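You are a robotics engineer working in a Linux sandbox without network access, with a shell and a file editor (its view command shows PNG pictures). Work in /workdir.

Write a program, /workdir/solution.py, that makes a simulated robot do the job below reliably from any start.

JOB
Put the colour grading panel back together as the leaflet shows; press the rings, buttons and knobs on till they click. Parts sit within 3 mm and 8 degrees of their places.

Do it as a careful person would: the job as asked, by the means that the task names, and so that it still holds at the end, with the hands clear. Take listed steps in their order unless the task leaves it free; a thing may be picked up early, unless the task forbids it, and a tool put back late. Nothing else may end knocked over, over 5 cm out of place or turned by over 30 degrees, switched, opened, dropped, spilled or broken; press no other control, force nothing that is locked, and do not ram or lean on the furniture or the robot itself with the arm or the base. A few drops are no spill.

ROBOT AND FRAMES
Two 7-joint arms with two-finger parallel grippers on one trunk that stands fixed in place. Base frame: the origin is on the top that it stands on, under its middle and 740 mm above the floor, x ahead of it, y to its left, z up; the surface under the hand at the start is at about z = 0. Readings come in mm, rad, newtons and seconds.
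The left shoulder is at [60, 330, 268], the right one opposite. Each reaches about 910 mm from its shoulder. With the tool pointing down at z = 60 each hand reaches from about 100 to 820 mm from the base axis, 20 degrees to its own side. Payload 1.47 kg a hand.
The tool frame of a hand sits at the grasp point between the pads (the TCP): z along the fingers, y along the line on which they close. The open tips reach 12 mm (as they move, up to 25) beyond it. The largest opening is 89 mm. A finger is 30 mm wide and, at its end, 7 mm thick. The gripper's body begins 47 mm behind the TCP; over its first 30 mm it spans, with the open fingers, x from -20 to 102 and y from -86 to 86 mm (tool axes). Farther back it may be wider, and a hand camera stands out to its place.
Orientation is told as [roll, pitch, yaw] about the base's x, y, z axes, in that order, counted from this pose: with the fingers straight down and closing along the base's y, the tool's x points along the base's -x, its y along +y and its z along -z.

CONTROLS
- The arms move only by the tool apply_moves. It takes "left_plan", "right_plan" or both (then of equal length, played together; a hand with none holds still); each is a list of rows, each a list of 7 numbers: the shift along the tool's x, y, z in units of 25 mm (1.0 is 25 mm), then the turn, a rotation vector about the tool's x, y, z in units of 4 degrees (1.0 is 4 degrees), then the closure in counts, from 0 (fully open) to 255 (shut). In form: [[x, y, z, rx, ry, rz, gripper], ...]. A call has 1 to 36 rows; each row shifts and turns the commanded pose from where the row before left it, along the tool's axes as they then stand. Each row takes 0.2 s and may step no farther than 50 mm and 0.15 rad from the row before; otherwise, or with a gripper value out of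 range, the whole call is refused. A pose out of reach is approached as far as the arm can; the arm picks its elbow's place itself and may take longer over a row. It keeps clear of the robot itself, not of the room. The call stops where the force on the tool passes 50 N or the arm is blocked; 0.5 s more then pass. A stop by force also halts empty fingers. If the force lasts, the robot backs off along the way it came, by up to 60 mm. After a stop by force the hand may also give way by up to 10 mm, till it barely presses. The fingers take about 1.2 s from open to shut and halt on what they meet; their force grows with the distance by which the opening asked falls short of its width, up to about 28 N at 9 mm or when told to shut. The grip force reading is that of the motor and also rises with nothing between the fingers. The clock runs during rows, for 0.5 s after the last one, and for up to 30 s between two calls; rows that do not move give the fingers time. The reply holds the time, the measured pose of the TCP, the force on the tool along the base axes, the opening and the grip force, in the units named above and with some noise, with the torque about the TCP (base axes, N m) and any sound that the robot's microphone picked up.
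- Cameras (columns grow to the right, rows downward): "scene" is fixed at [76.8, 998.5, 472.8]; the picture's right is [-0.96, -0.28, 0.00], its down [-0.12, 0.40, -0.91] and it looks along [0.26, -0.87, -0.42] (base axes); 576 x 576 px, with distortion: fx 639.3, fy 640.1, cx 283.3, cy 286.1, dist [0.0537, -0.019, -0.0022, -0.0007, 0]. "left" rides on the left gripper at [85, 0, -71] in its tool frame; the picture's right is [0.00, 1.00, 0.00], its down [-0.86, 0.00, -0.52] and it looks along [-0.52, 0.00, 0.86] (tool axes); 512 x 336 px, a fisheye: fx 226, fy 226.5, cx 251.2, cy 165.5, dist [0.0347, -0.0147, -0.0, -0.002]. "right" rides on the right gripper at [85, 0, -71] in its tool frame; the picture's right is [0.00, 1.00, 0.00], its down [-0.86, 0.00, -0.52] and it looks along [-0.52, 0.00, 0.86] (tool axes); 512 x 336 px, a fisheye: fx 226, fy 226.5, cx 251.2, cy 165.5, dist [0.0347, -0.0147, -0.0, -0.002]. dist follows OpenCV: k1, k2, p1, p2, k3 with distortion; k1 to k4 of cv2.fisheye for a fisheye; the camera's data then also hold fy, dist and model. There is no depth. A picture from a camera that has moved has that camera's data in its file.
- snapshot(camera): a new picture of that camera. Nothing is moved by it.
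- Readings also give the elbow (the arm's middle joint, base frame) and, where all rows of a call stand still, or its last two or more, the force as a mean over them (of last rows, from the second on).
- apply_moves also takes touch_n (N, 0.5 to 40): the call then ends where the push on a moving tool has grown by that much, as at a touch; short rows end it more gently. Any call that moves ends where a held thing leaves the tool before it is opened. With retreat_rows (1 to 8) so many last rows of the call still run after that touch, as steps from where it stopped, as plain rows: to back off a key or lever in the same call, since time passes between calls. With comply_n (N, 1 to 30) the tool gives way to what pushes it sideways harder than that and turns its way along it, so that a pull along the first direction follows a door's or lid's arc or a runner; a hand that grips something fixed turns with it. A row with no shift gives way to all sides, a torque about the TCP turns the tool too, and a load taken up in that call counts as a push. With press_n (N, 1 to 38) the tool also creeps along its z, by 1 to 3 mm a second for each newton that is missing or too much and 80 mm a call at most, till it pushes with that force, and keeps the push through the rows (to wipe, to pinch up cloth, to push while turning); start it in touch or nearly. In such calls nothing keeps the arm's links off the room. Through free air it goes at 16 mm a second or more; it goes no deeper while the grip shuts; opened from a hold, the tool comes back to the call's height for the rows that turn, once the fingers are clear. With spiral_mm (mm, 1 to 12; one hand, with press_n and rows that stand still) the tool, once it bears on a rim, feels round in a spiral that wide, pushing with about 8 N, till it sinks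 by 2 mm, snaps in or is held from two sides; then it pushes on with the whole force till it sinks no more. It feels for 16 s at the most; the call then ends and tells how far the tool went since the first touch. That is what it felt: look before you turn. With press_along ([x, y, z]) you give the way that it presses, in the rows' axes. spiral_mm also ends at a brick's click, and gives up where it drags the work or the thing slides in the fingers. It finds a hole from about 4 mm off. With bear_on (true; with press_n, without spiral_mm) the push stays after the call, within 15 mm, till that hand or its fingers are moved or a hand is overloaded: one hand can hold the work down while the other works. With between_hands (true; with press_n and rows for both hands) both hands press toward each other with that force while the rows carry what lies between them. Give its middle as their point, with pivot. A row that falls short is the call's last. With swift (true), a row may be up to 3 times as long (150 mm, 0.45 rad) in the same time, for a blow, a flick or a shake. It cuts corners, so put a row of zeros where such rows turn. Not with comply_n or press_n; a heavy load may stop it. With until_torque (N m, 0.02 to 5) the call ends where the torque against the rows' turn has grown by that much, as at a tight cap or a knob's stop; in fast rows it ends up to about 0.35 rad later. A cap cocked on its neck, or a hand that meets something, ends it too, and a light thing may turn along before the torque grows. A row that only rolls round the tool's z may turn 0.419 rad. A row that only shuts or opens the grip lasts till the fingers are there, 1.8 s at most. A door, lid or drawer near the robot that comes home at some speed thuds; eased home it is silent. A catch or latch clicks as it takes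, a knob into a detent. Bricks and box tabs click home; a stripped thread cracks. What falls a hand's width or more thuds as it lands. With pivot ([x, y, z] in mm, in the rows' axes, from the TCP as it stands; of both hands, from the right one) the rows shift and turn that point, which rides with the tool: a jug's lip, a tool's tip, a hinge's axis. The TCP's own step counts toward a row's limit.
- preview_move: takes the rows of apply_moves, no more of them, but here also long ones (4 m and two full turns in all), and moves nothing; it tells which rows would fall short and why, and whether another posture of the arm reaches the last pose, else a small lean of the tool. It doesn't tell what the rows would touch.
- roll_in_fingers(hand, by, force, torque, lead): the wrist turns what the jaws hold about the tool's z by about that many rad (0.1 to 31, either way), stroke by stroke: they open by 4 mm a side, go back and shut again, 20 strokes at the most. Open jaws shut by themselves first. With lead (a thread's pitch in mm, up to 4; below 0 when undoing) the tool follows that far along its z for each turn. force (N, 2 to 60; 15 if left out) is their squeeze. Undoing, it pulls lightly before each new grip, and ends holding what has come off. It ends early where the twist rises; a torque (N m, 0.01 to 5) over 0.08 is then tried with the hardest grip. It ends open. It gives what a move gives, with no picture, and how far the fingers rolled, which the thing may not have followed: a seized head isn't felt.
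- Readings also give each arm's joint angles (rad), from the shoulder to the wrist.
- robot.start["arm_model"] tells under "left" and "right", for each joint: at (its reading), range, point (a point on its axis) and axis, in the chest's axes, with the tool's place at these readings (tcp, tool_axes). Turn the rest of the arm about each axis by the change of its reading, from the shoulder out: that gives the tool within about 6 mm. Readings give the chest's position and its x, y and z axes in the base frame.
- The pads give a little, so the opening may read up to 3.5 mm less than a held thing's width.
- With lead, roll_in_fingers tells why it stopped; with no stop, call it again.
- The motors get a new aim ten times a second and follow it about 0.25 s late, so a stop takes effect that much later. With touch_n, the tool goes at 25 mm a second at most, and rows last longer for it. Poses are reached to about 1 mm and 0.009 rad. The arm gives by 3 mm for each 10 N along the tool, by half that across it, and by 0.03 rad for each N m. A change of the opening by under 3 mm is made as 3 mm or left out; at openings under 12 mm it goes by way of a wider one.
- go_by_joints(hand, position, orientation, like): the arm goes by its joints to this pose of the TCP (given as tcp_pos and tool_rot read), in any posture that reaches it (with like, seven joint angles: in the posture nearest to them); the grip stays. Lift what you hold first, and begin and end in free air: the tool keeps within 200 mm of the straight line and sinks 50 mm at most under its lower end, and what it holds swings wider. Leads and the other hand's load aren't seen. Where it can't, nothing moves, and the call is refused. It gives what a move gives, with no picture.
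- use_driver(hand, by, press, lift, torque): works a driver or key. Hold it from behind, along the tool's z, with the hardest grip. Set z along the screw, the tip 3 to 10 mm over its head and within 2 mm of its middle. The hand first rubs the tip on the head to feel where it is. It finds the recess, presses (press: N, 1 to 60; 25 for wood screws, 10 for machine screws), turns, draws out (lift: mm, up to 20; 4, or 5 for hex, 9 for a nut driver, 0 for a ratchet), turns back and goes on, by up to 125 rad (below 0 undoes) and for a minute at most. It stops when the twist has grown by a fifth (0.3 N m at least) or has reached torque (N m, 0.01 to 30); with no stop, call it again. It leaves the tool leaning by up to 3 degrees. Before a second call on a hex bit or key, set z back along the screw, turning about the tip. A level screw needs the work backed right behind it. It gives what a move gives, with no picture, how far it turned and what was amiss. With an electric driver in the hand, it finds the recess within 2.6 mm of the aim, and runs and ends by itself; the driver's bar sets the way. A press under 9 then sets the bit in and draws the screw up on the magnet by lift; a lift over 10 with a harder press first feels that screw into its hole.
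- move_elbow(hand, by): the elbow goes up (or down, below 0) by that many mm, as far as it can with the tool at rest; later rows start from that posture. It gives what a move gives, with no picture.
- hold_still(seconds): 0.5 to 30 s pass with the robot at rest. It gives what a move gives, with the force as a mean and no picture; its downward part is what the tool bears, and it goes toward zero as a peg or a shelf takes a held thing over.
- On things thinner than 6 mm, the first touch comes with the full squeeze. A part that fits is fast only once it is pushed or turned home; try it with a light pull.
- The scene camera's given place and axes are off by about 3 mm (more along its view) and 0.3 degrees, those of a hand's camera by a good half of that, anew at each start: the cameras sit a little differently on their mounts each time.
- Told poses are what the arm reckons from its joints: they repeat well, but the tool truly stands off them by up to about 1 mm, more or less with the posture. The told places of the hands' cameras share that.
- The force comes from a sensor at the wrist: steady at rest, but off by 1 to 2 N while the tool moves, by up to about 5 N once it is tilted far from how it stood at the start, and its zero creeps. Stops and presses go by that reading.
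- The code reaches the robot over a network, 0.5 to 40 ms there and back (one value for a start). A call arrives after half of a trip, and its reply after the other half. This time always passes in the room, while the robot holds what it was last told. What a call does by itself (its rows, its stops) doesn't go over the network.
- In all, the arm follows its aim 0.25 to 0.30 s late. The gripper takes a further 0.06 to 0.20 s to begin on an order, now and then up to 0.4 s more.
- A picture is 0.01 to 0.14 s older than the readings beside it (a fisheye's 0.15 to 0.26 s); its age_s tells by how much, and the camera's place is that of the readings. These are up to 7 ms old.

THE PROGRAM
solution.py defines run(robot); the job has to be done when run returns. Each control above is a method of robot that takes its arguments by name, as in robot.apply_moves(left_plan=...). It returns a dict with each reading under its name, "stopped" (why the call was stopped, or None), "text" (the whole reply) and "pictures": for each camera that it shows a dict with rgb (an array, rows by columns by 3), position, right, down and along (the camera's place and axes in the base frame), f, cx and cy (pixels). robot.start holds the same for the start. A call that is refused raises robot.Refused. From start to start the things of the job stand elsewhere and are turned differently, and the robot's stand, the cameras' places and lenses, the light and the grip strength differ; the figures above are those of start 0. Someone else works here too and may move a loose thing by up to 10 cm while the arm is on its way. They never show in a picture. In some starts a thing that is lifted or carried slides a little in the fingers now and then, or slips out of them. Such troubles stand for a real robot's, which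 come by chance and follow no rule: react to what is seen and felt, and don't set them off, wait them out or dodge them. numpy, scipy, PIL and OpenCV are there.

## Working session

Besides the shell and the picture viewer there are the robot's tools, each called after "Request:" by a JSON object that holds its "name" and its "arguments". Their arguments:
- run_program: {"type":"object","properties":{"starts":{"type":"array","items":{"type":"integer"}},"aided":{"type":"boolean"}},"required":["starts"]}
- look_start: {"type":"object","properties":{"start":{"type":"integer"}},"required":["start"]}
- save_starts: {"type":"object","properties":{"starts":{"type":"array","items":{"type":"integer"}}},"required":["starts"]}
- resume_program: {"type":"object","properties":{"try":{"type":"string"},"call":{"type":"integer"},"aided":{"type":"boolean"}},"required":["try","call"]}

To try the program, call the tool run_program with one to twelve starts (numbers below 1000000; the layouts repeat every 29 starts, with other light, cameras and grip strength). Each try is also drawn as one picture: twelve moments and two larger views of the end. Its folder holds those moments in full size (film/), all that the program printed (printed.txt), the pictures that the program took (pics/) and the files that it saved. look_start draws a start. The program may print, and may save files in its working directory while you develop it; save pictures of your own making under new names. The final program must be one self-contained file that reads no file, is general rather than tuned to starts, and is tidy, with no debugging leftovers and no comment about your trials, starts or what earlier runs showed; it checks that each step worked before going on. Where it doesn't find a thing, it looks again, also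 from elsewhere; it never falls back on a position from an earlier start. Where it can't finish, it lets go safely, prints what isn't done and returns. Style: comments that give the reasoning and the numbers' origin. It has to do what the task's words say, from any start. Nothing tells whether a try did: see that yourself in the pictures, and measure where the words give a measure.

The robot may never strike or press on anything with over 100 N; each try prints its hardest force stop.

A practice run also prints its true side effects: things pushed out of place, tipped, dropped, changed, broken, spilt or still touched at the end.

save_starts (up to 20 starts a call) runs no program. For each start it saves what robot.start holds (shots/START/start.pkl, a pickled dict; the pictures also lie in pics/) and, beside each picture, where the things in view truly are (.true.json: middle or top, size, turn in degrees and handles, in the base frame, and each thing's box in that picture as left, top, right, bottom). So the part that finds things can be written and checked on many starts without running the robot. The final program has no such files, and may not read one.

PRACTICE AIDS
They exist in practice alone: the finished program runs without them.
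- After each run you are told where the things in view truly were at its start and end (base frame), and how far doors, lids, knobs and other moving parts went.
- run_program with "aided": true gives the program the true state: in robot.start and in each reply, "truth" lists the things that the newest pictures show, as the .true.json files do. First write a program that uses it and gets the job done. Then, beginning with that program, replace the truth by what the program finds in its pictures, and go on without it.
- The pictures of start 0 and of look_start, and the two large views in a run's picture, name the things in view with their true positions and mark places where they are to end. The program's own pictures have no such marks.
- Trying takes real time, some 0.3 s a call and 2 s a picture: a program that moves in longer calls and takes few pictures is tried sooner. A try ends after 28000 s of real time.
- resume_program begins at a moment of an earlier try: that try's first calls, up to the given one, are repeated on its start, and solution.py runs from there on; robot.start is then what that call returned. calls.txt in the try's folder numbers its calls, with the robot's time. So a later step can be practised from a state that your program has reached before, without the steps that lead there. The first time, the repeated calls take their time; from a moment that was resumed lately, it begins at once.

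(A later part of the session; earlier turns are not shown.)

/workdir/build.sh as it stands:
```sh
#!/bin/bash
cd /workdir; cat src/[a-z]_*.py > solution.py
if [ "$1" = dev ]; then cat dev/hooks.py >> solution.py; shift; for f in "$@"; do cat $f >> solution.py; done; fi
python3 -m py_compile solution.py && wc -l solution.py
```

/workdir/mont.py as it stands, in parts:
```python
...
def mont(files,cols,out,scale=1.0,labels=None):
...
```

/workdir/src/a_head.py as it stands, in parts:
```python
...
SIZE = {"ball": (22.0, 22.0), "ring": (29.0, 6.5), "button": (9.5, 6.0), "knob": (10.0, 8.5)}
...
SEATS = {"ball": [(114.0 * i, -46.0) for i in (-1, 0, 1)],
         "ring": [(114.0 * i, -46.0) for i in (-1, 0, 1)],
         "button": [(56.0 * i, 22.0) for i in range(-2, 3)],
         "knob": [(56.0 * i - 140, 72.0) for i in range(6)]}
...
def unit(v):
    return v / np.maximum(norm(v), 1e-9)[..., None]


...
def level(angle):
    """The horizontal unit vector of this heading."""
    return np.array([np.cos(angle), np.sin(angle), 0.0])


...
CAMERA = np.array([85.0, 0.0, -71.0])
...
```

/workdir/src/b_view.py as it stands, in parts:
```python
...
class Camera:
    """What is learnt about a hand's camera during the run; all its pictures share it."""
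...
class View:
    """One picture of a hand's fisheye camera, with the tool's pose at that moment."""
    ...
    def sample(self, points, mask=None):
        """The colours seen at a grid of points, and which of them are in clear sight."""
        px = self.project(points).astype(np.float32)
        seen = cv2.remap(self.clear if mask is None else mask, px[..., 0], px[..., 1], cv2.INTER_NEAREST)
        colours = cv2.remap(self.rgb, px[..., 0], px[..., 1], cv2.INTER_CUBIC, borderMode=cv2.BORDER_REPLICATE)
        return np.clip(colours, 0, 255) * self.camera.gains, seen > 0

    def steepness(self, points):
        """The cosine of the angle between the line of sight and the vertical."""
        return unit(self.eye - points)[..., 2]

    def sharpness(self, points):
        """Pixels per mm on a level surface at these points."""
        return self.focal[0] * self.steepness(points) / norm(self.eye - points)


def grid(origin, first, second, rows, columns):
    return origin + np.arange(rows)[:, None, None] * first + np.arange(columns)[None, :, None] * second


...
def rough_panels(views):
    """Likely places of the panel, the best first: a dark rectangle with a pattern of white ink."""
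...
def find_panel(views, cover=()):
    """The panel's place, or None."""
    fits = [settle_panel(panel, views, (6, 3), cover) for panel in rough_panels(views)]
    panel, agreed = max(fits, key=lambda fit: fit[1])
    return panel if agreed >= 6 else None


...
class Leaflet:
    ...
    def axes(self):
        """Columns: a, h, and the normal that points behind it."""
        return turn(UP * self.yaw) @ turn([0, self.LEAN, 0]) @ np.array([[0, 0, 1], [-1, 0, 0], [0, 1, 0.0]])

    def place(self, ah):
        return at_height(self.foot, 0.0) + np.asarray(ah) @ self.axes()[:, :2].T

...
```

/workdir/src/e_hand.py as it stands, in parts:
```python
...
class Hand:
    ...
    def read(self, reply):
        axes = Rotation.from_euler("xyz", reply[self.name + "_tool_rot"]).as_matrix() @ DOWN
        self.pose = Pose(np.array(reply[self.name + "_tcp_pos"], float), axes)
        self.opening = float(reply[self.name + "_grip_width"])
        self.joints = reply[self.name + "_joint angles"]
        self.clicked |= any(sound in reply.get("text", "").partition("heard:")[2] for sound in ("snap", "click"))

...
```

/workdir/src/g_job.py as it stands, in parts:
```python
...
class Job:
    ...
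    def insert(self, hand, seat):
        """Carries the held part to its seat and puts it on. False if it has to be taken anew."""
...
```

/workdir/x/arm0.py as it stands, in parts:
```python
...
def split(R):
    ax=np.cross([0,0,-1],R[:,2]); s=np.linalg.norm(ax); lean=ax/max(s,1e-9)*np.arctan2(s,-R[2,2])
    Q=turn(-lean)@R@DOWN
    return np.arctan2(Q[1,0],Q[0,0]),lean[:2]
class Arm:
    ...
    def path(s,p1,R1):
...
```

```bash
cd /workdir; for d in runs/030_start*; do echo "$d press_home $(grep -c 'press_home' $d/log.txt) set_down $(grep -c '] set_down' $d/log.txt) insertFalse $(grep '] insert' $d/log.txt | grep -c False) exNone $(grep '] examine' $d/log.txt | grep -c -- '-> None') previewshort $(grep -c preview $d/log.txt) unwind $(grep -c unwind $d/log.txt) sightFalse $(grep -c 'sight False' $d/log.txt) showsFalse $(grep '] shows' $d/log.txt | grep -c False)"; done
```

```text
runs/030_start70 press_home 3 set_down 2 insertFalse 0 exNone 0 previewshort 0 unwind 5 sightFalse 1 showsFalse 4
runs/030_start71 press_home 3 set_down 3 insertFalse 0 exNone 0 previewshort 0 unwind 5 sightFalse 0 showsFalse 3
runs/030_start72 press_home 3 set_down 4 insertFalse 0 exNone 0 previewshort 0 unwind 2 sightFalse 0 showsFalse 1
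runs/030_start73 press_home 3 set_down 4 insertFalse 0 exNone 0 previewshort 0 unwind 6 sightFalse 0 showsFalse 4
runs/030_start74 press_home 3 set_down 6 insertFalse 1 exNone 0 previewshort 7 unwind 6 sightFalse 0 showsFalse 4
runs/030_start75 press_home 3 set_down 4 insertFalse 0 exNone 0 previewshort 2 unwind 6 sightFalse 0 showsFalse 4
runs/030_start76 press_home 3 set_down 4 insertFalse 0 exNone 0 previewshort 5 unwind 5 sightFalse 0 showsFalse 3
runs/030_start77 press_home 3 set_down 3 insertFalse 0 exNone 0 previewshort 0 unwind 1 sightFalse 1 showsFalse 4
runs/030_start78 press_home 3 set_down 3 insertFalse 0 exNone 0 previewshort 0 unwind 3 sightFalse 0 showsFalse 1
runs/030_start79 press_home 3 set_down 6 insertFalse 0 exNone 0 previewshort 0 unwind 2 sightFalse 0 showsFalse 1
runs/030_start80 press_home 4 set_down 3 insertFalse 0 exNone 0 previewshort 0 unwind 5 sightFalse 0 showsFalse 1
runs/030_start81 press_home 4 set_down 5 insertFalse 0 exNone 0 previewshort 0 unwind 2 sightFalse 0 showsFalse 1
```

```bash
cd /workdir; ./build.sh; tail -22 solution.py; grep -n -i -e 'start [0-9]' -e 'debug' -e 'trial' -e 'open(' -e 'truth' -e 'TODO' solution.py; md5sum solution.py; cp solution.py x/final_v1.py
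```

```text
2280 solution.py
        for kind in kinds:
            source = np.mean([part.middle for part in self.room.loose if part.kind == kind] or [np.zeros(3)], 0)
            for seat in sorted(self.seats, key=lambda seat: -norm(self.room.panel.place(seat.uv) - source)):
                waits = any(s.kind == "ball" and s.uv == seat.uv and not s.filled for s in self.seats if s is not seat)
                if seat.kind == kind and not seat.filled and not waits:
                    yield seat


def run(robot):
    job = Job(robot)
    try:
        job.assemble()
    except Exception as trouble:
        # Whatever has gone wrong, the hands still have to be emptied and cleared.
        print(f"Stopped: {trouble!r}")
    for hand in job.hands:
        with contextlib.suppress(Trouble, robot.Refused):
            if hand.held:
                job.put_aside(hand)
            job.park(hand)
    missing = [f"{seat.colour} {seat.kind}" for seat in job.seats if not seat.filled]
    print("Not done: " + ", ".join(missing) if missing else "The panel is put together.")
48bfc0b8c3df60c1a32270081f930423  solution.py
```

Request:
{"name": "run_program", "arguments": {"starts": [82,83,84,85,86,87,88,89,90,91,92,93]}}

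```text
start 82: the program ran to its end; ended at 755 s after 512 calls; force stops 0; side effects: none; picture: runs/031_start82/film.png
truly, at the start (base frame, mm): grading panel middle [340.0, 100.0, 33.0], turned -90.0 degrees; teal trackball middle [360.0, 435.0, 33.0], turned -90.0 degrees; white trackball middle [445.0, 345.0, 33.0], turned -90.0 degrees; orange trackball middle [192.0, 264.0, 32.0], turned 160.0 degrees; trackball ring middle [270.0, 435.0, 17.0], turned -90.0 degrees; trackball ring middle [360.0, 345.0, 17.0], turned -90.0 degrees; trackball ring middle [457.0, 454.0, 17.0], turned 21.0 degrees; silver panel knob middle [466.0, -308.0, 19.0], turned 128.0 degrees; silver panel knob middle [496.0, -126.0, 19.0], turned 149.0 degrees; red panel knob middle [383.0, -137.0, 19.0], turned 41.0 degrees; green panel knob middle [297.0, -179.0, 19.0], turned -55.0 degrees; blue panel knob middle [508.0, -172.0, 19.0], turned 140.0 degrees; silver panel knob middle [385.0, -187.0, 19.0], turned 92.0 degrees; white panel button middle [251.0, -291.0, 16.0], turned -127.0 degrees; yellow panel button middle [82.0, -146.0, 6.0], turned -150.0 degrees; red panel button middle [309.0, -329.0, 12.0], turned -120.0 degrees
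truly, at the end (base frame, mm): grading panel middle [334.0, 96.0, 33.0], turned -92.0 degrees; teal trackball middle [292.0, 213.0, 42.0], turned -131.0 degrees; white trackball middle [289.0, 97.0, 42.0], turned -72.0 degrees; orange trackball middle [285.0, -18.0, 42.0], turned 141.0 degrees; trackball ring middle [285.0, -18.0, 51.0], turned 18.0 degrees; trackball ring middle [292.0, 212.0, 51.0], turned -131.0 degrees; trackball ring middle [289.0, 97.0, 51.0], turned -20.0 degrees; silver panel knob middle [403.0, -46.0, 53.0], turned 168.0 degrees; silver panel knob middle [410.0, 234.0, 53.0], turned -56.0 degrees; red panel knob middle [407.0, 122.0, 53.0], turned 80.0 degrees; green panel knob middle [406.0, 66.0, 53.0], turned -33.0 degrees; blue panel knob middle [404.0, 10.0, 53.0], turned -160.0 degrees; silver panel knob middle [409.0, 178.0, 53.0], turned 131.0 degrees; white panel button middle [360.0, 207.0, 51.0], turned -92.0 degrees; yellow panel button middle [358.0, 151.0, 51.0], turned -2.0 degrees; red panel button middle [356.0, 95.0, 51.0], turned -2.0 degrees
The panel is put together.

start 83: the program ran to its end; ended at 833 s after 544 calls; force stops 0; side effects: none; picture: runs/031_start83/film.png
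truly, at the start (base frame, mm): grading panel middle [411.0, 83.0, 33.0], turned -90.0 degrees; teal trackball middle [211.0, 245.0, 32.0], turned 63.0 degrees; white trackball middle [445.0, 345.0, 33.0], turned -90.0 degrees; orange trackball middle [236.0, 328.0, 32.0], turned -137.0 degrees; trackball ring middle [270.0, 435.0, 17.0], turned -90.0 degrees; trackball ring middle [360.0, 345.0, 17.0], turned -90.0 degrees; trackball ring middle [420.0, 428.0, 17.0], turned -170.0 degrees; silver panel knob middle [438.0, -236.0, 19.0], turned -164.0 degrees; silver panel knob middle [514.0, -254.0, 19.0], turned -11.0 degrees; red panel knob middle [543.0, -172.0, 10.0], turned 91.0 degrees; green panel knob middle [313.0, -300.0, 19.0], turned 132.0 degrees; blue panel knob middle [461.0, -146.0, 19.0], turned 125.0 degrees; silver panel knob middle [521.0, -291.0, 19.0], turned 99.0 degrees; white panel button middle [204.0, -279.0, 16.0], turned 69.0 degrees; yellow panel button middle [247.0, -212.0, 16.0], turned -40.0 degrees; red panel button middle [193.0, -240.0, 16.0], turned 106.0 degrees
truly, at the end (base frame, mm): grading panel middle [406.0, 81.0, 33.0], turned -91.0 degrees; teal trackball middle [362.0, 198.0, 42.0], turned 47.0 degrees; white trackball middle [360.0, 82.0, 42.0], turned -71.0 degrees; orange trackball middle [357.0, -33.0, 42.0], turned 179.0 degrees; trackball ring middle [357.0, -32.0, 51.0], turned -174.0 degrees; trackball ring middle [363.0, 197.0, 51.0], turned -130.0 degrees; trackball ring middle [360.0, 83.0, 51.0], turned 170.0 degrees; silver panel knob middle [482.0, 219.0, 53.0], turned 88.0 degrees; silver panel knob middle [480.0, 164.0, 53.0], turned -171.0 degrees; red panel knob middle [479.0, 108.0, 53.0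], turned -143.0 degrees; green panel knob middle [477.0, 52.0, 53.0], turned -147.0 degrees; blue panel knob middle [476.0, -4.0, 53.0], turned 144.0 degrees; silver panel knob middle [474.0, -60.0, 53.0], turned 169.0 degrees; white panel button middle [425.0, -31.0, 51.0], turned 89.0 degrees; yellow panel button middle [429.0, 137.0, 51.0], turned -2.0 degrees; red panel button middle [428.0, 81.0, 51.0], turned -1.0 degrees
green knob: the green knob is no longer where it was
The panel is put together.

start 84: the program ran to its end; ended at 784 s after 534 calls; force stops 0; side effects: none; picture: runs/031_start84/film.png
truly, at the start (base frame, mm): grading panel middle [340.0, 0.0, 33.0], turned -90.0 degrees; teal trackball middle [360.0, 335.0, 33.0], turned -90.0 degrees; white trackball middle [445.0, 245.0, 33.0], turned -90.0 degrees; orange trackball middle [222.0, 216.0, 32.0], turned 157.0 degrees; trackball ring middle [270.0, 335.0, 17.0], turned -90.0 degrees; trackball ring middle [360.0, 245.0, 17.0], turned -90.0 degrees; trackball ring middle [450.0, 335.0, 17.0], turned -90.0 degrees; silver panel knob middle [545.0, -267.0, 10.0], turned -90.0 degrees; silver panel knob middle [345.0, -439.0, 10.0], turned 0.0 degrees; red panel knob middle [342.0, -247.0, 19.0], turned 75.0 degrees; green panel knob middle [160.0, -395.0, 9.0], turned 92.0 degrees; blue panel knob middle [494.0, -296.0, 19.0], turned 177.0 degrees; silver panel knob middle [424.0, -347.0, 19.0], turned -96.0 degrees; white panel button middle [199.0, -353.0, 16.0], turned -133.0 degrees; yellow panel button middle [156.0, -262.0, 6.0], turned -57.0 degrees; red panel button middle [301.0, -431.0, 10.0], turned 179.0 degrees
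truly, at the end (base frame, mm): grading panel middle [340.0, -1.0, 33.0], turned -90.0 degrees; teal trackball middle [294.0, 115.0, 42.0], turned -130.0 degrees; white trackball middle [294.0, -1.0, 42.0], turned -140.0 degrees; orange trackball middle [293.0, -115.0, 42.0], turned -120.0 degrees; trackball ring middle [294.0, -1.0, 51.0], turned -171.0 degrees; trackball ring middle [294.0, 114.0, 51.0], turned -131.0 degrees; trackball ring middle [293.0, -116.0, 51.0], turned -152.0 degrees; silver panel knob middle [411.0, -142.0, 53.0], turned 6.0 degrees; silver panel knob middle [412.0, 82.0, 53.0], turned 170.0 degrees; red panel knob middle [412.0, 26.0, 53.0], turned -65.0 degrees; green panel knob middle [411.0, -30.0, 53.0], turned -162.0 degrees; blue panel knob middle [411.0, -86.0, 53.0], turned -142.0 degrees; silver panel knob middle [412.0, 138.0, 53.0], turned 82.0 degrees; white panel button middle [361.0, -113.0, 51.0], turned -90.0 degrees; yellow panel button middle [362.0, 55.0, 51.0], turned -1.0 degrees; red panel button middle [362.0, -1.0, 51.0], turned -91.0 degrees
white button: the white button is no longer where it was
The panel is put together.

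start 85: the program ran to its end; ended at 627 s after 439 calls; force stops 0; side effects: none; picture: runs/031_start85/film.png
truly, at the start (base frame, mm): grading panel middle [340.0, 200.0, 33.0], turned -90.0 degrees; teal trackball middle [225.0, 433.0, 32.0], turned 105.0 degrees; white trackball middle [445.0, 445.0, 33.0], turned -90.0 degrees; orange trackball middle [195.0, 308.0, 32.0], turned -95.0 degrees; trackball ring middle [270.0, 535.0, 17.0], turned -90.0 degrees; trackball ring middle [360.0, 445.0, 17.0], turned -90.0 degrees; trackball ring middle [454.0, 547.0, 17.0], turned -162.0 degrees; silver panel knob middle [367.0, -174.0, 19.0], turned 148.0 degrees; silver panel knob middle [491.0, -116.0, 19.0], turned 140.0 degrees; red panel knob middle [330.0, -6.0, 19.0], turned 159.0 degrees; green panel knob middle [178.0, -57.0, 9.0], turned 83.0 degrees; blue panel knob middle [445.0, -23.0, 19.0], turned -127.0 degrees; silver panel knob middle [523.0, -76.0, 19.0], turned -164.0 degrees; white panel button middle [72.0, -105.0, 6.0], turned 142.0 degrees; yellow panel button middle [161.0, -218.0, 6.0], turned 109.0 degrees; red panel button middle [292.0, -149.0, 16.0], turned 61.0 degrees
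truly, at the end (base frame, mm): grading panel middle [340.0, 199.0, 33.0], turned -90.0 degrees; teal trackball middle [295.0, 315.0, 42.0], turned 25.0 degrees; white trackball middle [294.0, 199.0, 42.0], turned -91.0 degrees; orange trackball middle [294.0, 85.0, 42.0], turned -110.0 degrees; trackball ring middle [293.0, 85.0, 51.0], turned 168.0 degrees; trackball ring middle [294.0, 315.0, 51.0], turned -130.0 degrees; trackball ring middle [294.0, 200.0, 51.0], turned 159.0 degrees; silver panel knob middle [412.0, 283.0, 53.0], turned -156.0 degrees; silver panel knob middle [412.0, 339.0, 53.0], turned 158.0 degrees; red panel knob middle [412.0, 227.0, 53.0], turned -162.0 degrees; green panel knob middle [412.0, 171.0, 53.0], turned -150.0 degrees; blue panel knob middle [412.0, 115.0, 53.0], turned -107.0 degrees; silver panel knob middle [411.0, 59.0, 53.0], turned -124.0 degrees; white panel button middle [361.0, 87.0, 51.0], turned 90.0 degrees; yellow panel button middle [362.0, 255.0, 51.0], turned 89.0 degrees; red panel button middle [362.0, 199.0, 51.0], turned 90.0 degrees
The panel is put together.

start 86: the program ran to its end; ended at 702 s after 477 calls; force stops 0; side effects: none; picture: runs/031_start86/film.png
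truly, at the start (base frame, mm): grading panel middle [340.0, 100.0, 33.0], turned -90.0 degrees; teal trackball middle [360.0, 435.0, 33.0], turned -90.0 degrees; white trackball middle [445.0, 345.0, 33.0], turned -90.0 degrees; orange trackball middle [197.0, 303.0, 32.0], turned -73.0 degrees; trackball ring middle [270.0, 435.0, 17.0], turned -90.0 degrees; trackball ring middle [360.0, 345.0, 17.0], turned -90.0 degrees; trackball ring middle [450.0, 435.0, 17.0], turned -90.0 degrees; silver panel knob middle [388.0, -252.0, 19.0], turned -37.0 degrees; silver panel knob middle [475.0, -315.0, 19.0], turned -151.0 degrees; red panel knob middle [522.0, -140.0, 19.0], turned -102.0 degrees; green panel knob middle [210.0, -197.0, 19.0], turned -99.0 degrees; blue panel knob middle [419.0, -292.0, 19.0], turned 78.0 degrees; silver panel knob middle [354.0, -314.0, 19.0], turned 75.0 degrees; white panel button middle [214.0, -263.0, 16.0], turned 89.0 degrees; yellow panel button middle [256.0, -366.0, 6.0], turned 139.0 degrees; red panel button middle [103.0, -218.0, 6.0], turned -22.0 degrees
truly, at the end (base frame, mm): grading panel middle [338.0, 100.0, 33.0], turned -90.0 degrees; teal trackball middle [293.0, 215.0, 42.0], turned -131.0 degrees; white trackball middle [292.0, 100.0, 42.0], turned -69.0 degrees; orange trackball middle [291.0, -15.0, 42.0], turned -95.0 degrees; trackball ring middle [292.0, -15.0, 51.0], turned -88.0 degrees; trackball ring middle [292.0, 215.0, 51.0], turned -129.0 degrees; trackball ring middle [292.0, 100.0, 51.0], turned -110.0 degrees; silver panel knob middle [410.0, 240.0, 53.0], turned 121.0 degrees; silver panel knob middle [410.0, -40.0, 53.0], turned -112.0 degrees; red panel knob middle [410.0, 128.0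, 53.0], turned -62.0 degrees; green panel knob middle [410.0, 72.0, 53.0], turned -98.0 degrees; blue panel knob middle [410.0, 16.0, 53.0], turned 148.0 degrees; silver panel knob middle [410.0, 184.0, 53.0], turned 134.0 degrees; white panel button middle [360.0, 212.0, 51.0], turned 0.0 degrees; yellow panel button middle [360.0, 156.0, 51.0], turned 180.0 degrees; red panel button middle [360.0, 100.0, 51.0], turned 0.0 degrees
The panel is put together.

start 87: the program ran to its end; ended at 784 s after 536 calls; force stops 0; side effects: none; picture: runs/031_start87/film.png
truly, at the start (base frame, mm): grading panel middle [340.0, 200.0, 33.0], turned -90.0 degrees; teal trackball middle [190.0, 347.0, 32.0], turned -168.0 degrees; white trackball middle [445.0, 445.0, 33.0], turned -90.0 degrees; orange trackball middle [196.0, 252.0, 32.0], turned 94.0 degrees; trackball ring middle [285.0, 518.0, 17.0], turned 96.0 degrees; trackball ring middle [360.0, 445.0, 17.0], turned -90.0 degrees; trackball ring middle [450.0, 535.0, 17.0], turned -90.0 degrees; silver panel knob middle [387.0, -156.0, 19.0], turned -28.0 degrees; silver panel knob middle [523.0, -129.0, 19.0], turned -106.0 degrees; red panel knob middle [540.0, -91.0, 10.0], turned 87.0 degrees; green panel knob middle [167.0, -15.0, 10.0], turned 87.0 degrees; blue panel knob middle [378.0, -99.0, 19.0], turned 26.0 degrees; silver panel knob middle [394.0, -202.0, 19.0], turned -29.0 degrees; white panel button middle [219.0, -53.0, 16.0], turned 98.0 degrees; yellow panel button middle [274.0, -32.0, 16.0], turned 8.0 degrees; red panel button middle [138.0, -194.0, 6.0], turned -82.0 degrees
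truly, at the end (base frame, mm): grading panel middle [339.0, 198.0, 33.0], turned -90.0 degrees; teal trackball middle [294.0, 314.0, 42.0], turned 174.0 degrees; white trackball middle [294.0, 199.0, 42.0], turned -112.0 degrees; orange trackball middle [293.0, 84.0, 42.0], turned 53.0 degrees; trackball ring middle [292.0, 84.0, 51.0], turned 115.0 degrees; trackball ring middle [294.0, 314.0, 51.0], turned -50.0 degrees; trackball ring middle [293.0, 199.0, 51.0], turned -150.0 degrees; silver panel knob middle [412.0, 338.0, 53.0], turned 172.0 degrees; silver panel knob middle [412.0, 282.0, 53.0], turned -107.0 degrees; red panel knob middle [411.0, 226.0, 53.0], turned 10.0 degrees; green panel knob middle [411.0, 170.0, 53.0], turned 64.0 degrees; blue panel knob middle [411.0, 114.0, 53.0], turned 45.0 degrees; silver panel knob middle [410.0, 58.0, 53.0], turned 12.0 degrees; white panel button middle [362.0, 310.0, 51.0], turned 179.0 degrees; yellow panel button middle [362.0, 254.0, 51.0], turned 89.0 degrees; red panel button middle [361.0, 198.0, 51.0], turned -91.0 degrees
silver ring: the silver ring wasn't between the fingers
The panel is put together.

start 88: the program ran to its end; ended at 690 s after 478 calls; force stops 0; side effects: none; picture: runs/031_start88/film.png
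truly, at the start (base frame, mm): grading panel middle [340.0, 0.0, 33.0], turned -90.0 degrees; teal trackball middle [190.0, 162.0, 32.0], turned 7.0 degrees; white trackball middle [445.0, 245.0, 33.0], turned -90.0 degrees; orange trackball middle [275.0, 245.0, 33.0], turned -90.0 degrees; trackball ring middle [270.0, 335.0, 17.0], turned -90.0 degrees; trackball ring middle [360.0, 245.0, 17.0], turned -90.0 degrees; trackball ring middle [450.0, 351.0, 17.0], turned 170.0 degrees; silver panel knob middle [407.0, -326.0, 19.0], turned 65.0 degrees; silver panel knob middle [363.0, -339.0, 19.0], turned 165.0 degrees; red panel knob middle [488.0, -330.0, 19.0], turned -32.0 degrees; green panel knob middle [158.0, -397.0, 9.0], turned -131.0 degrees; blue panel knob middle [516.0, -240.0, 19.0], turned -36.0 degrees; silver panel knob middle [515.0, -381.0, 19.0], turned -30.0 degrees; white panel button middle [314.0, -219.0, 16.0], turned 21.0 degrees; yellow panel button middle [300.0, -404.0, 16.0], turned -107.0 degrees; red panel button middle [207.0, -344.0, 16.0], turned -175.0 degrees
truly, at the end (base frame, mm): grading panel middle [337.0, -1.0, 33.0], turned -91.0 degrees; teal trackball middle [294.0, 115.0, 42.0], turned -28.0 degrees; white trackball middle [291.0, -1.0, 42.0], turned -130.0 degrees; orange trackball middle [289.0, -116.0, 42.0], turned 15.0 degrees; trackball ring middle [291.0, 0.0, 51.0], turned -171.0 degrees; trackball ring middle [293.0, 115.0, 51.0], turned -151.0 degrees; trackball ring middle [289.0, -115.0, 51.0], turned 108.0 degrees; silver panel knob middle [412.0, 137.0, 53.0], turned -116.0 degrees; silver panel knob middle [411.0, 81.0, 53.0], turned -135.0 degrees; red panel knob middle [410.0, 25.0, 53.0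], turned 28.0 degrees; green panel knob middle [409.0, -31.0, 53.0], turned -12.0 degrees; blue panel knob middle [408.0, -87.0, 53.0], turned 3.0 degrees; silver panel knob middle [407.0, -143.0, 53.0], turned 29.0 degrees; white panel button middle [361.0, 110.0, 51.0], turned 89.0 degrees; yellow panel button middle [360.0, 54.0, 51.0], turned -1.0 degrees; red panel button middle [359.0, -2.0, 51.0], turned 179.0 degrees
The panel is put together.

start 89: the program ran to its end; ended at 633 s after 451 calls; force stops 0; side effects: none; picture: runs/031_start89/film.png
truly, at the start (base frame, mm): grading panel middle [340.0, 0.0, 33.0], turned -90.0 degrees; teal trackball middle [360.0, 335.0, 33.0], turned -90.0 degrees; white trackball middle [445.0, 245.0, 33.0], turned -90.0 degrees; orange trackball middle [223.0, 222.0, 32.0], turned -21.0 degrees; trackball ring middle [270.0, 335.0, 17.0], turned -90.0 degrees; trackball ring middle [360.0, 245.0, 17.0], turned -90.0 degrees; trackball ring middle [462.0, 345.0, 17.0], turned -73.0 degrees; silver panel knob middle [447.0, -372.0, 19.0], turned -163.0 degrees; silver panel knob middle [483.0, -263.0, 19.0], turned 33.0 degrees; red panel knob middle [357.0, -232.0, 19.0], turned -164.0 degrees; green panel knob middle [231.0, -356.0, 19.0], turned 88.0 degrees; blue panel knob middle [491.0, -330.0, 19.0], turned 127.0 degrees; silver panel knob middle [402.0, -343.0, 19.0], turned 79.0 degrees; white panel button middle [184.0, -427.0, 11.0], turned -106.0 degrees; yellow panel button middle [245.0, -223.0, 16.0], turned -118.0 degrees; red panel button middle [305.0, -454.0, 6.0], turned -147.0 degrees
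truly, at the end (base frame, mm): grading panel middle [339.0, -1.0, 33.0], turned -90.0 degrees; teal trackball middle [294.0, 115.0, 42.0], turned -151.0 degrees; white trackball middle [294.0, 0.0, 42.0], turned -150.0 degrees; orange trackball middle [293.0, -115.0, 42.0], turned 54.0 degrees; trackball ring middle [293.0, -1.0, 51.0], turned -170.0 degrees; trackball ring middle [294.0, 114.0, 51.0], turned -130.0 degrees; trackball ring middle [293.0, -116.0, 51.0], turned -134.0 degrees; silver panel knob middle [412.0, 83.0, 53.0], turned -84.0 degrees; silver panel knob middle [412.0, 139.0, 53.0], turned -147.0 degrees; red panel knob middle [412.0, 27.0, 53.0], turned -125.0 degrees; green panel knob middle [411.0, -29.0, 53.0], turned 177.0 degrees; blue panel knob middle [411.0, -85.0, 53.0], turned -174.0 degrees; silver panel knob middle [410.0, -141.0, 53.0], turned 139.0 degrees; white panel button middle [361.0, -113.0, 51.0], turned 0.0 degrees; yellow panel button middle [362.0, 55.0, 51.0], turned -91.0 degrees; red panel button middle [361.0, -1.0, 51.0], turned -90.0 degrees
The panel is put together.

start 90: the program ran to its end; ended at 686 s after 474 calls; force stops 0; side effects: none; picture: runs/031_start90/film.png
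truly, at the start (base frame, mm): grading panel middle [403.0, 89.0, 33.0], turned 101.0 degrees; teal trackball middle [360.0, 435.0, 33.0], turned -90.0 degrees; white trackball middle [445.0, 345.0, 33.0], turned -90.0 degrees; orange trackball middle [63.0, 234.0, 22.0], turned 178.0 degrees; trackball ring middle [284.0, 428.0, 17.0], turned -49.0 degrees; trackball ring middle [360.0, 345.0, 17.0], turned -90.0 degrees; trackball ring middle [435.0, 445.0, 17.0], turned 102.0 degrees; silver panel knob middle [435.0, -187.0, 19.0], turned 167.0 degrees; silver panel knob middle [492.0, -311.0, 19.0], turned -38.0 degrees; red panel knob middle [416.0, -291.0, 19.0], turned 35.0 degrees; green panel knob middle [248.0, -287.0, 19.0], turned -14.0 degrees; blue panel knob middle [410.0, -135.0, 19.0], turned 150.0 degrees; silver panel knob middle [473.0, -247.0, 19.0], turned 2.0 degrees; white panel button middle [218.0, -209.0, 16.0], turned 138.0 degrees; yellow panel button middle [193.0, -268.0, 16.0], turned 8.0 degrees; red panel button middle [308.0, -309.0, 16.0], turned -29.0 degrees
truly, at the end (base frame, mm): grading panel middle [402.0, 85.0, 33.0], turned 101.0 degrees; teal trackball middle [469.0, -18.0, 42.0], turned -149.0 degrees; white trackball middle [447.0, 94.0, 42.0], turned -129.0 degrees; orange trackball middle [425.0, 207.0, 42.0], turned 158.0 degrees; trackball ring middle [447.0, 94.0, 51.0], turned -109.0 degrees; trackball ring middle [425.0, 207.0, 51.0], turned -150.0 degrees; trackball ring middle [469.0, -19.0, 51.0], turned 23.0 degrees; silver panel knob middle [304.0, 209.0, 53.0], turned 147.0 degrees; silver panel knob middle [358.0, -66.0, 53.0], turned 3.0 degrees; red panel knob middle [336.0, 44.0, 53.0], turned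 95.0 degrees; green panel knob middle [326.0, 99.0, 53.0], turned 59.0 degrees; blue panel knob middle [315.0, 154.0, 53.0], turned -150.0 degrees; silver panel knob middle [347.0, -11.0, 53.0], turned 64.0 degrees; white panel button middle [358.0, 191.0, 51.0], turned 101.0 degrees; yellow panel button middle [391.0, 26.0, 51.0], turned 12.0 degrees; red panel button middle [380.0, 81.0, 51.0], turned 12.0 degrees
The panel is put together.

start 91: the program ran to its end; ended at 842 s after 547 calls; force stops 0; side effects: none; picture: runs/031_start91/film.png
truly, at the start (base frame, mm): grading panel middle [360.0, 139.0, 33.0], turned -87.0 degrees; teal trackball middle [360.0, 485.0, 33.0], turned -90.0 degrees; white trackball middle [445.0, 395.0, 33.0], turned -90.0 degrees; orange trackball middle [275.0, 395.0, 33.0], turned -90.0 degrees; trackball ring middle [198.0, 290.0, 17.0], turned -44.0 degrees; trackball ring middle [360.0, 395.0, 17.0], turned -90.0 degrees; trackball ring middle [450.0, 485.0, 17.0], turned -90.0 degrees; silver panel knob middle [395.0, -191.0, 19.0], turned -161.0 degrees; silver panel knob middle [376.0, -92.0, 19.0], turned -98.0 degrees; red panel knob middle [418.0, -296.0, 10.0], turned 3.0 degrees; green panel knob middle [285.0, -133.0, 19.0], turned -116.0 degrees; blue panel knob middle [463.0, -279.0, 10.0], turned 180.0 degrees; silver panel knob middle [471.0, -104.0, 19.0], turned -26.0 degrees; white panel button middle [81.0, -161.0, 6.0], turned 61.0 degrees; yellow panel button middle [184.0, -74.0, 13.0], turned 56.0 degrees; red panel button middle [296.0, -188.0, 16.0], turned 39.0 degrees
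truly, at the end (base frame, mm): grading panel middle [358.0, 138.0, 33.0], turned -88.0 degrees; teal trackball middle [309.0, 252.0, 42.0], turned -150.0 degrees; white trackball middle [313.0, 137.0, 42.0], turned -91.0 degrees; orange trackball middle [315.0, 22.0, 42.0], turned -69.0 degrees; trackball ring middle [308.0, 252.0, 51.0], turned -127.0 degrees; trackball ring middle [312.0, 137.0, 51.0], turned -152.0 degrees; trackball ring middle [316.0, 22.0, 51.0], turned -151.0 degrees; silver panel knob middle [427.0, 225.0, 53.0], turned -21.0 degrees; silver panel knob middle [435.0, 1.0, 53.0], turned -78.0 degrees; red panel knob middle [429.0, 169.0, 53.0], turned -92.0 degrees; green panel knob middle [431.0, 113.0, 53.0], turned -56.0 degrees; blue panel knob middle [433.0, 57.0, 53.0], turned 112.0 degrees; silver panel knob middle [426.0, 281.0, 53.0], turned -128.0 degrees; white panel button middle [384.0, 27.0, 51.0], turned 92.0 degrees; yellow panel button middle [378.0, 195.0, 51.0], turned 3.0 degrees; red panel button middle [380.0, 139.0, 51.0], turned 92.0 degrees
yellow button: the yellow button has slipped out of the fingers
The panel is put together.

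start 92: the program ran to its end; ended at 677 s after 448 calls; force stops 0; side effects: none; picture: runs/031_start92/film.png
truly, at the start (base frame, mm): grading panel middle [339.0, 40.0, 33.0], turned -15.0 degrees; teal trackball middle [360.0, 335.0, 33.0], turned -90.0 degrees; white trackball middle [445.0, 245.0, 33.0], turned -90.0 degrees; orange trackball middle [275.0, 245.0, 33.0], turned -90.0 degrees; trackball ring middle [270.0, 335.0, 17.0], turned -90.0 degrees; trackball ring middle [360.0, 245.0, 17.0], turned -90.0 degrees; trackball ring middle [450.0, 335.0, 17.0], turned -90.0 degrees; silver panel knob middle [473.0, -324.0, 19.0], turned -20.0 degrees; silver panel knob middle [341.0, -336.0, 19.0], turned 117.0 degrees; red panel knob middle [348.0, -294.0, 19.0], turned -140.0 degrees; green panel knob middle [276.0, -349.0, 19.0], turned -168.0 degrees; blue panel knob middle [501.0, -248.0, 19.0], turned 146.0 degrees; silver panel knob middle [437.0, -387.0, 19.0], turned 11.0 degrees; white panel button middle [223.0, -330.0, 16.0], turned 175.0 degrees; yellow panel button middle [116.0, -451.0, 6.0], turned -83.0 degrees; red panel button middle [237.0, -258.0, 16.0], turned 15.0 degrees
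truly, at the end (base frame, mm): grading panel middle [337.0, 38.0, 33.0], turned -15.0 degrees; teal trackball middle [214.0, 23.0, 42.0], turned -140.0 degrees; white trackball middle [325.0, -7.0, 42.0], turned -108.0 degrees; orange trackball middle [437.0, -36.0, 42.0], turned 50.0 degrees; trackball ring middle [215.0, 23.0, 51.0], turned -150.0 degrees; trackball ring middle [326.0, -7.0, 51.0], turned -111.0 degrees; trackball ring middle [437.0, -36.0, 51.0], turned -131.0 degrees; silver panel knob middle [275.0, 129.0, 53.0], turned -20.0 degrees; silver panel knob middle [491.0, 71.0, 53.0], turned 118.0 degrees; red panel knob middle [329.0, 114.0, 53.0], turned -120.0 degrees; green panel knob middle [383.0, 100.0, 53.0], turned -128.0 degrees; blue panel knob middle [437.0, 86.0, 53.0], turned 165.0 degrees; silver panel knob middle [221.0, 143.0, 53.0], turned 111.0 degrees; white panel button middle [235.0, 88.0, 51.0], turned 165.0 degrees; yellow panel button middle [289.0, 73.0, 51.0], turned -15.0 degrees; red panel button middle [343.0, 59.0, 51.0], turned 76.0 degrees
The panel is put together.

start 93: the program ran to its end; ended at 682 s after 457 calls; force stops 0; side effects: none; picture: runs/031_start93/film.png
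truly, at the start (base frame, mm): grading panel middle [340.0, 100.0, 33.0], turned -90.0 degrees; teal trackball middle [360.0, 435.0, 33.0], turned -90.0 degrees; white trackball middle [445.0, 345.0, 33.0], turned -90.0 degrees; orange trackball middle [191.0, 173.0, 32.0], turned -28.0 degrees; trackball ring middle [270.0, 435.0, 17.0], turned -90.0 degrees; trackball ring middle [360.0, 345.0, 17.0], turned -90.0 degrees; trackball ring middle [450.0, 435.0, 17.0], turned -90.0 degrees; silver panel knob middle [398.0, -152.0, 19.0], turned -17.0 degrees; silver panel knob middle [545.0, -234.0, 10.0], turned 90.0 degrees; red panel knob middle [480.0, -262.0, 19.0], turned 114.0 degrees; green panel knob middle [200.0, -160.0, 19.0], turned 2.0 degrees; blue panel knob middle [507.0, -142.0, 19.0], turned 51.0 degrees; silver panel knob middle [471.0, -199.0, 19.0], turned -20.0 degrees; white panel button middle [267.0, -162.0, 16.0], turned 175.0 degrees; yellow panel button middle [303.0, -123.0, 16.0], turned -8.0 degrees; red panel button middle [236.0, -294.0, 16.0], turned 132.0 degrees
truly, at the end (base frame, mm): grading panel middle [340.0, 99.0, 33.0], turned -90.0 degrees; teal trackball middle [294.0, 214.0, 42.0], turned -150.0 degrees; white trackball middle [294.0, 99.0, 42.0], turned -130.0 degrees; orange trackball middle [294.0, -16.0, 42.0], turned 66.0 degrees; trackball ring middle [293.0, -16.0, 51.0], turned -32.0 degrees; trackball ring middle [294.0, 214.0, 51.0], turned -130.0 degrees; trackball ring middle [294.0, 99.0, 51.0], turned -150.0 degrees; silver panel knob middle [412.0, 183.0, 53.0], turned 23.0 degrees; silver panel knob middle [411.0, -41.0, 53.0], turned -112.0 degrees; red panel knob middle [412.0, 127.0, 53.0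], turned 174.0 degrees; green panel knob middle [411.0, 71.0, 53.0], turned 2.0 degrees; blue panel knob middle [411.0, 15.0, 53.0], turned 111.0 degrees; silver panel knob middle [412.0, 239.0, 53.0], turned 141.0 degrees; white panel button middle [362.0, 211.0, 51.0], turned -180.0 degrees; yellow panel button middle [362.0, 155.0, 51.0], turned 0.0 degrees; red panel button middle [362.0, 99.0, 51.0], turned 90.0 degrees
The panel is put together.
```

```bash
cd /workdir; ls runs/031_start82; cat runs/031_start82/pics/$(ls runs/031_start82/pics | tail -2 | head -1) | head -c 700; echo; cat > x/ends.py <<'EOF'
"""Top-down picture of the panel at the end of each try of a run, from its last hand pictures."""
import sys, glob, json, cv2, numpy as np
src=''.join(open(f).read() for f in sorted(glob.glob('/workdir/src/[a-z]_*.py'))); exec(src)
sys.path.insert(0,'/workdir'); from mont import mont
run=sys.argv[1]; ims=[]; labs=[]
def load(f):
    j=json.load(open(f[:-4]+'.json')); j['rgb']=cv2.imread(f)[...,::-1]
    ax=np.array([j['right'],j['down'],j['along']],float)
    local=np.array([[0,1,0],[-0.86,0,-0.52],[-0.52,0,0.86]]); local=unit(local)
    tool=ax.T@local
    return View(j,np.array(j['position'])-tool@CAMERA,tool,89.0,Camera())
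for d in sorted(glob.glob(f'/workdir/runs/{run}_start*')):
    fs=[f for f in sorted(glob.glob(d+'/pics/*.png'),key=lambda f:int(f.split('/')[-1].split('_')[0])) if 'scene' not in f]
    views=[]
    for f in fs[::-1]:
        v=load(f)
        if v.tcp[2]<120: break
        views.append(v)
    p=find_panel(views) or rough_panels(views)[0]
    pts=grid(p.place((-185,110),12),-p.axes()[:,1]*0.9,p.axes()[:,0]*0.9,245,411)
    img=np.zeros(pts.shape,np.float32); best=np.zeros(pts.shape[:2])
    for v in views:
        c,s=v.sample(pts); q=v.sharpness(pts)*s; b=q>best; img[b]=c[b]; best[b]=q[b]
    img=np.ascontiguousarray(img[...,::-1].clip(0,255).astype(np.uint8))
    for k in ('ring','button','knob'):
        for u,v in SEATS[k]:
            cv2.circle(img,(round((u+185)/0.9),round((110-v)/0.9)),round((SIZE[k][0]+6)/0.9),(255,0,255),1)
    ims.append(img); labs.append(d.split('_')[-1])
mont(ims,3,'/workdir/v/a.png',1.0,labs)
EOF
python3 x/ends.py 031
```

```text
calls.txt
film
film.png
pics
printed.txt
solution.py
{"position": [401.0, -47.1, 201.0], "right": [-0.7258, -0.6879, -0.0021], "down": [-0.5895, 0.6203, 0.5173], "along": [-0.3546, 0.3766, -0.8558], "f": 226.0, "cx": 251.2, "cy": 165.5, "fy": 226.5, "dist": [0.0347, -0.0147, -0.0, -0.002], "model": "fisheye", "age_s": 0.18}
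```

View /workdir/v/a.png

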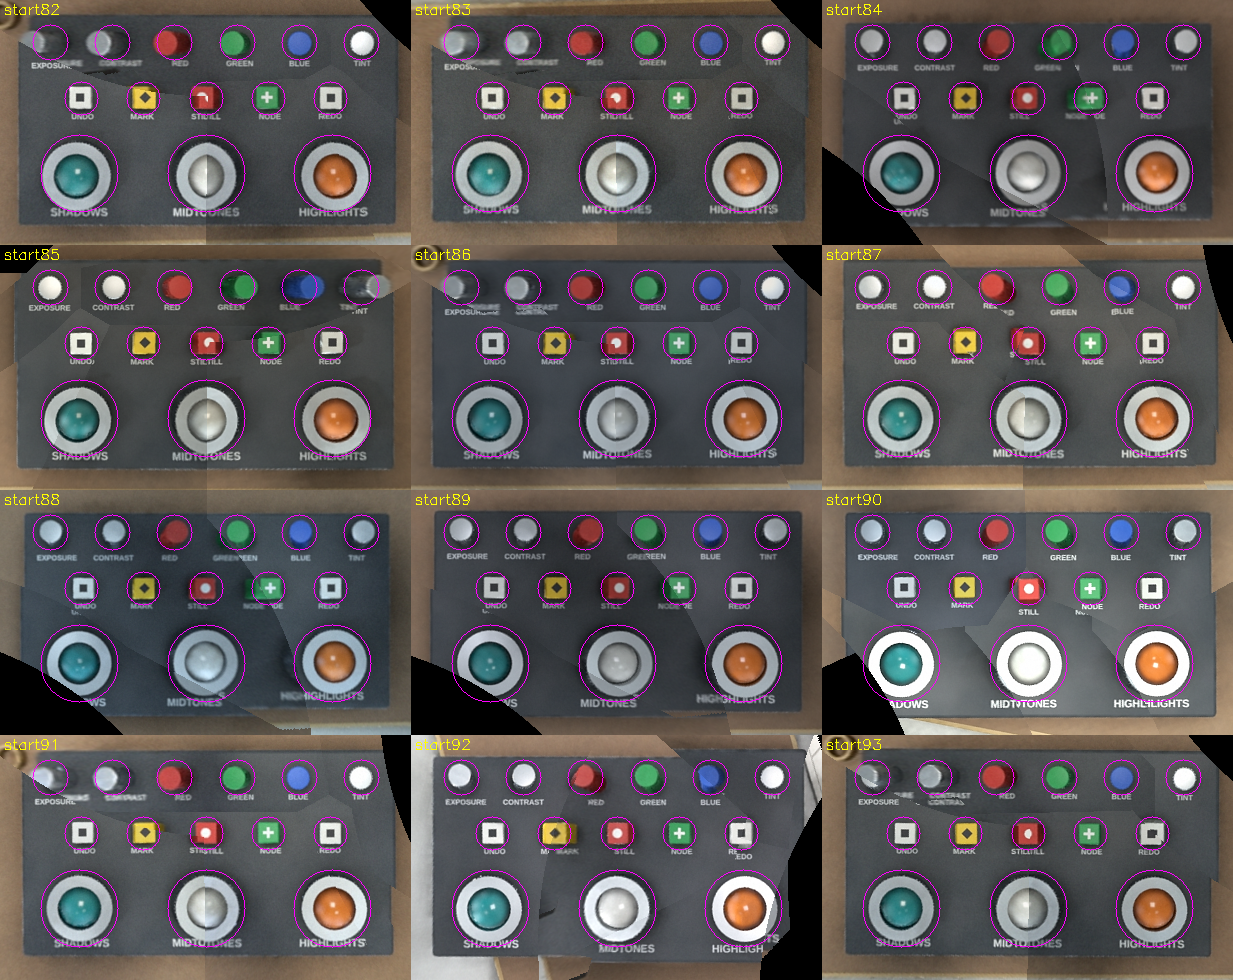

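```bash
cd /workdir; head -5 runs/031_start87/calls.txt | cut -c1-200; cat > x/ev.py <<'EOF'
"""Top-down crops round a point from all hand pictures of a try that show it well."""
import sys, glob, json, cv2, numpy as np
src=''.join(open(f).read() for f in sorted(glob.glob('/workdir/src/[a-z]_*.py'))); exec(src)
sys.path.insert(0,'/workdir'); from mont import mont
def load(f):
    j=json.load(open(f[:-4]+'.json')); j['rgb']=cv2.imread(f)[...,::-1]
    ax=np.array([j['right'],j['down'],j['along']],float)
    tool=ax.T@unit(np.array([[0,1,0],[-0.86,0,-0.52],[-0.52,0,0.86]]))
    return View(j,np.array(j['position'])-tool@CAMERA,tool,89.0,Camera())
ims=[];labs=[]
for spec in sys.argv[1:]:
    d,pt,lo,hi=spec.split(':'); pt=np.array(pt.split(','),float); row=[]
    fs=[f for f in sorted(glob.glob(f'/workdir/runs/{d}/pics/*.png'),key=lambda f:int(f.split('/')[-1].split('_')[0])) if 'scene' not in f]
    for f in fs:
        n=int(f.split('/')[-1].split('_')[0])
        if not int(lo)<=n<=int(hi): continue
        v=load(f)
        if v.steepness(pt)<0.72 or not v.sample(pt[None,None])[1].all(): continue
        pts=grid(pt+[120,120,0],-level(0)*1.6,-level(np.pi/2)*1.6,150,150)
        c,s=v.sample(pts,np.ones_like(v.clear)); img=np.ascontiguousarray((c*s[...,None])[...,::-1].astype(np.uint8))
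        cv2.drawMarker(img,(75,75),(255,0,255),cv2.MARKER_CROSS,8); row.append((img,f'{d[-2:]} #{n}'))
    row=row[-8:]; row+=[(np.zeros((150,150,3),np.uint8),'')]*(8-len(row))
    ims+=[r[0] for r in row]; labs+=[r[1] for r in row]
mont(ims,8,'/workdir/v/a.png',1.0,labs)
EOF
python3 x/ev.py 031_start83:313,-300,19:0:999 031_start84:199,-353,16:0:420 031_start87:285,518,17:0:260 031_start87:360,445,17:0:260 031_start87:450,535,17:0:260
```

```text
1 6.2 s apply_moves
2 11.3 s apply_moves
3 11.3 s snapshot
4 13.4 s apply_moves
5 13.4 s snapshot
```

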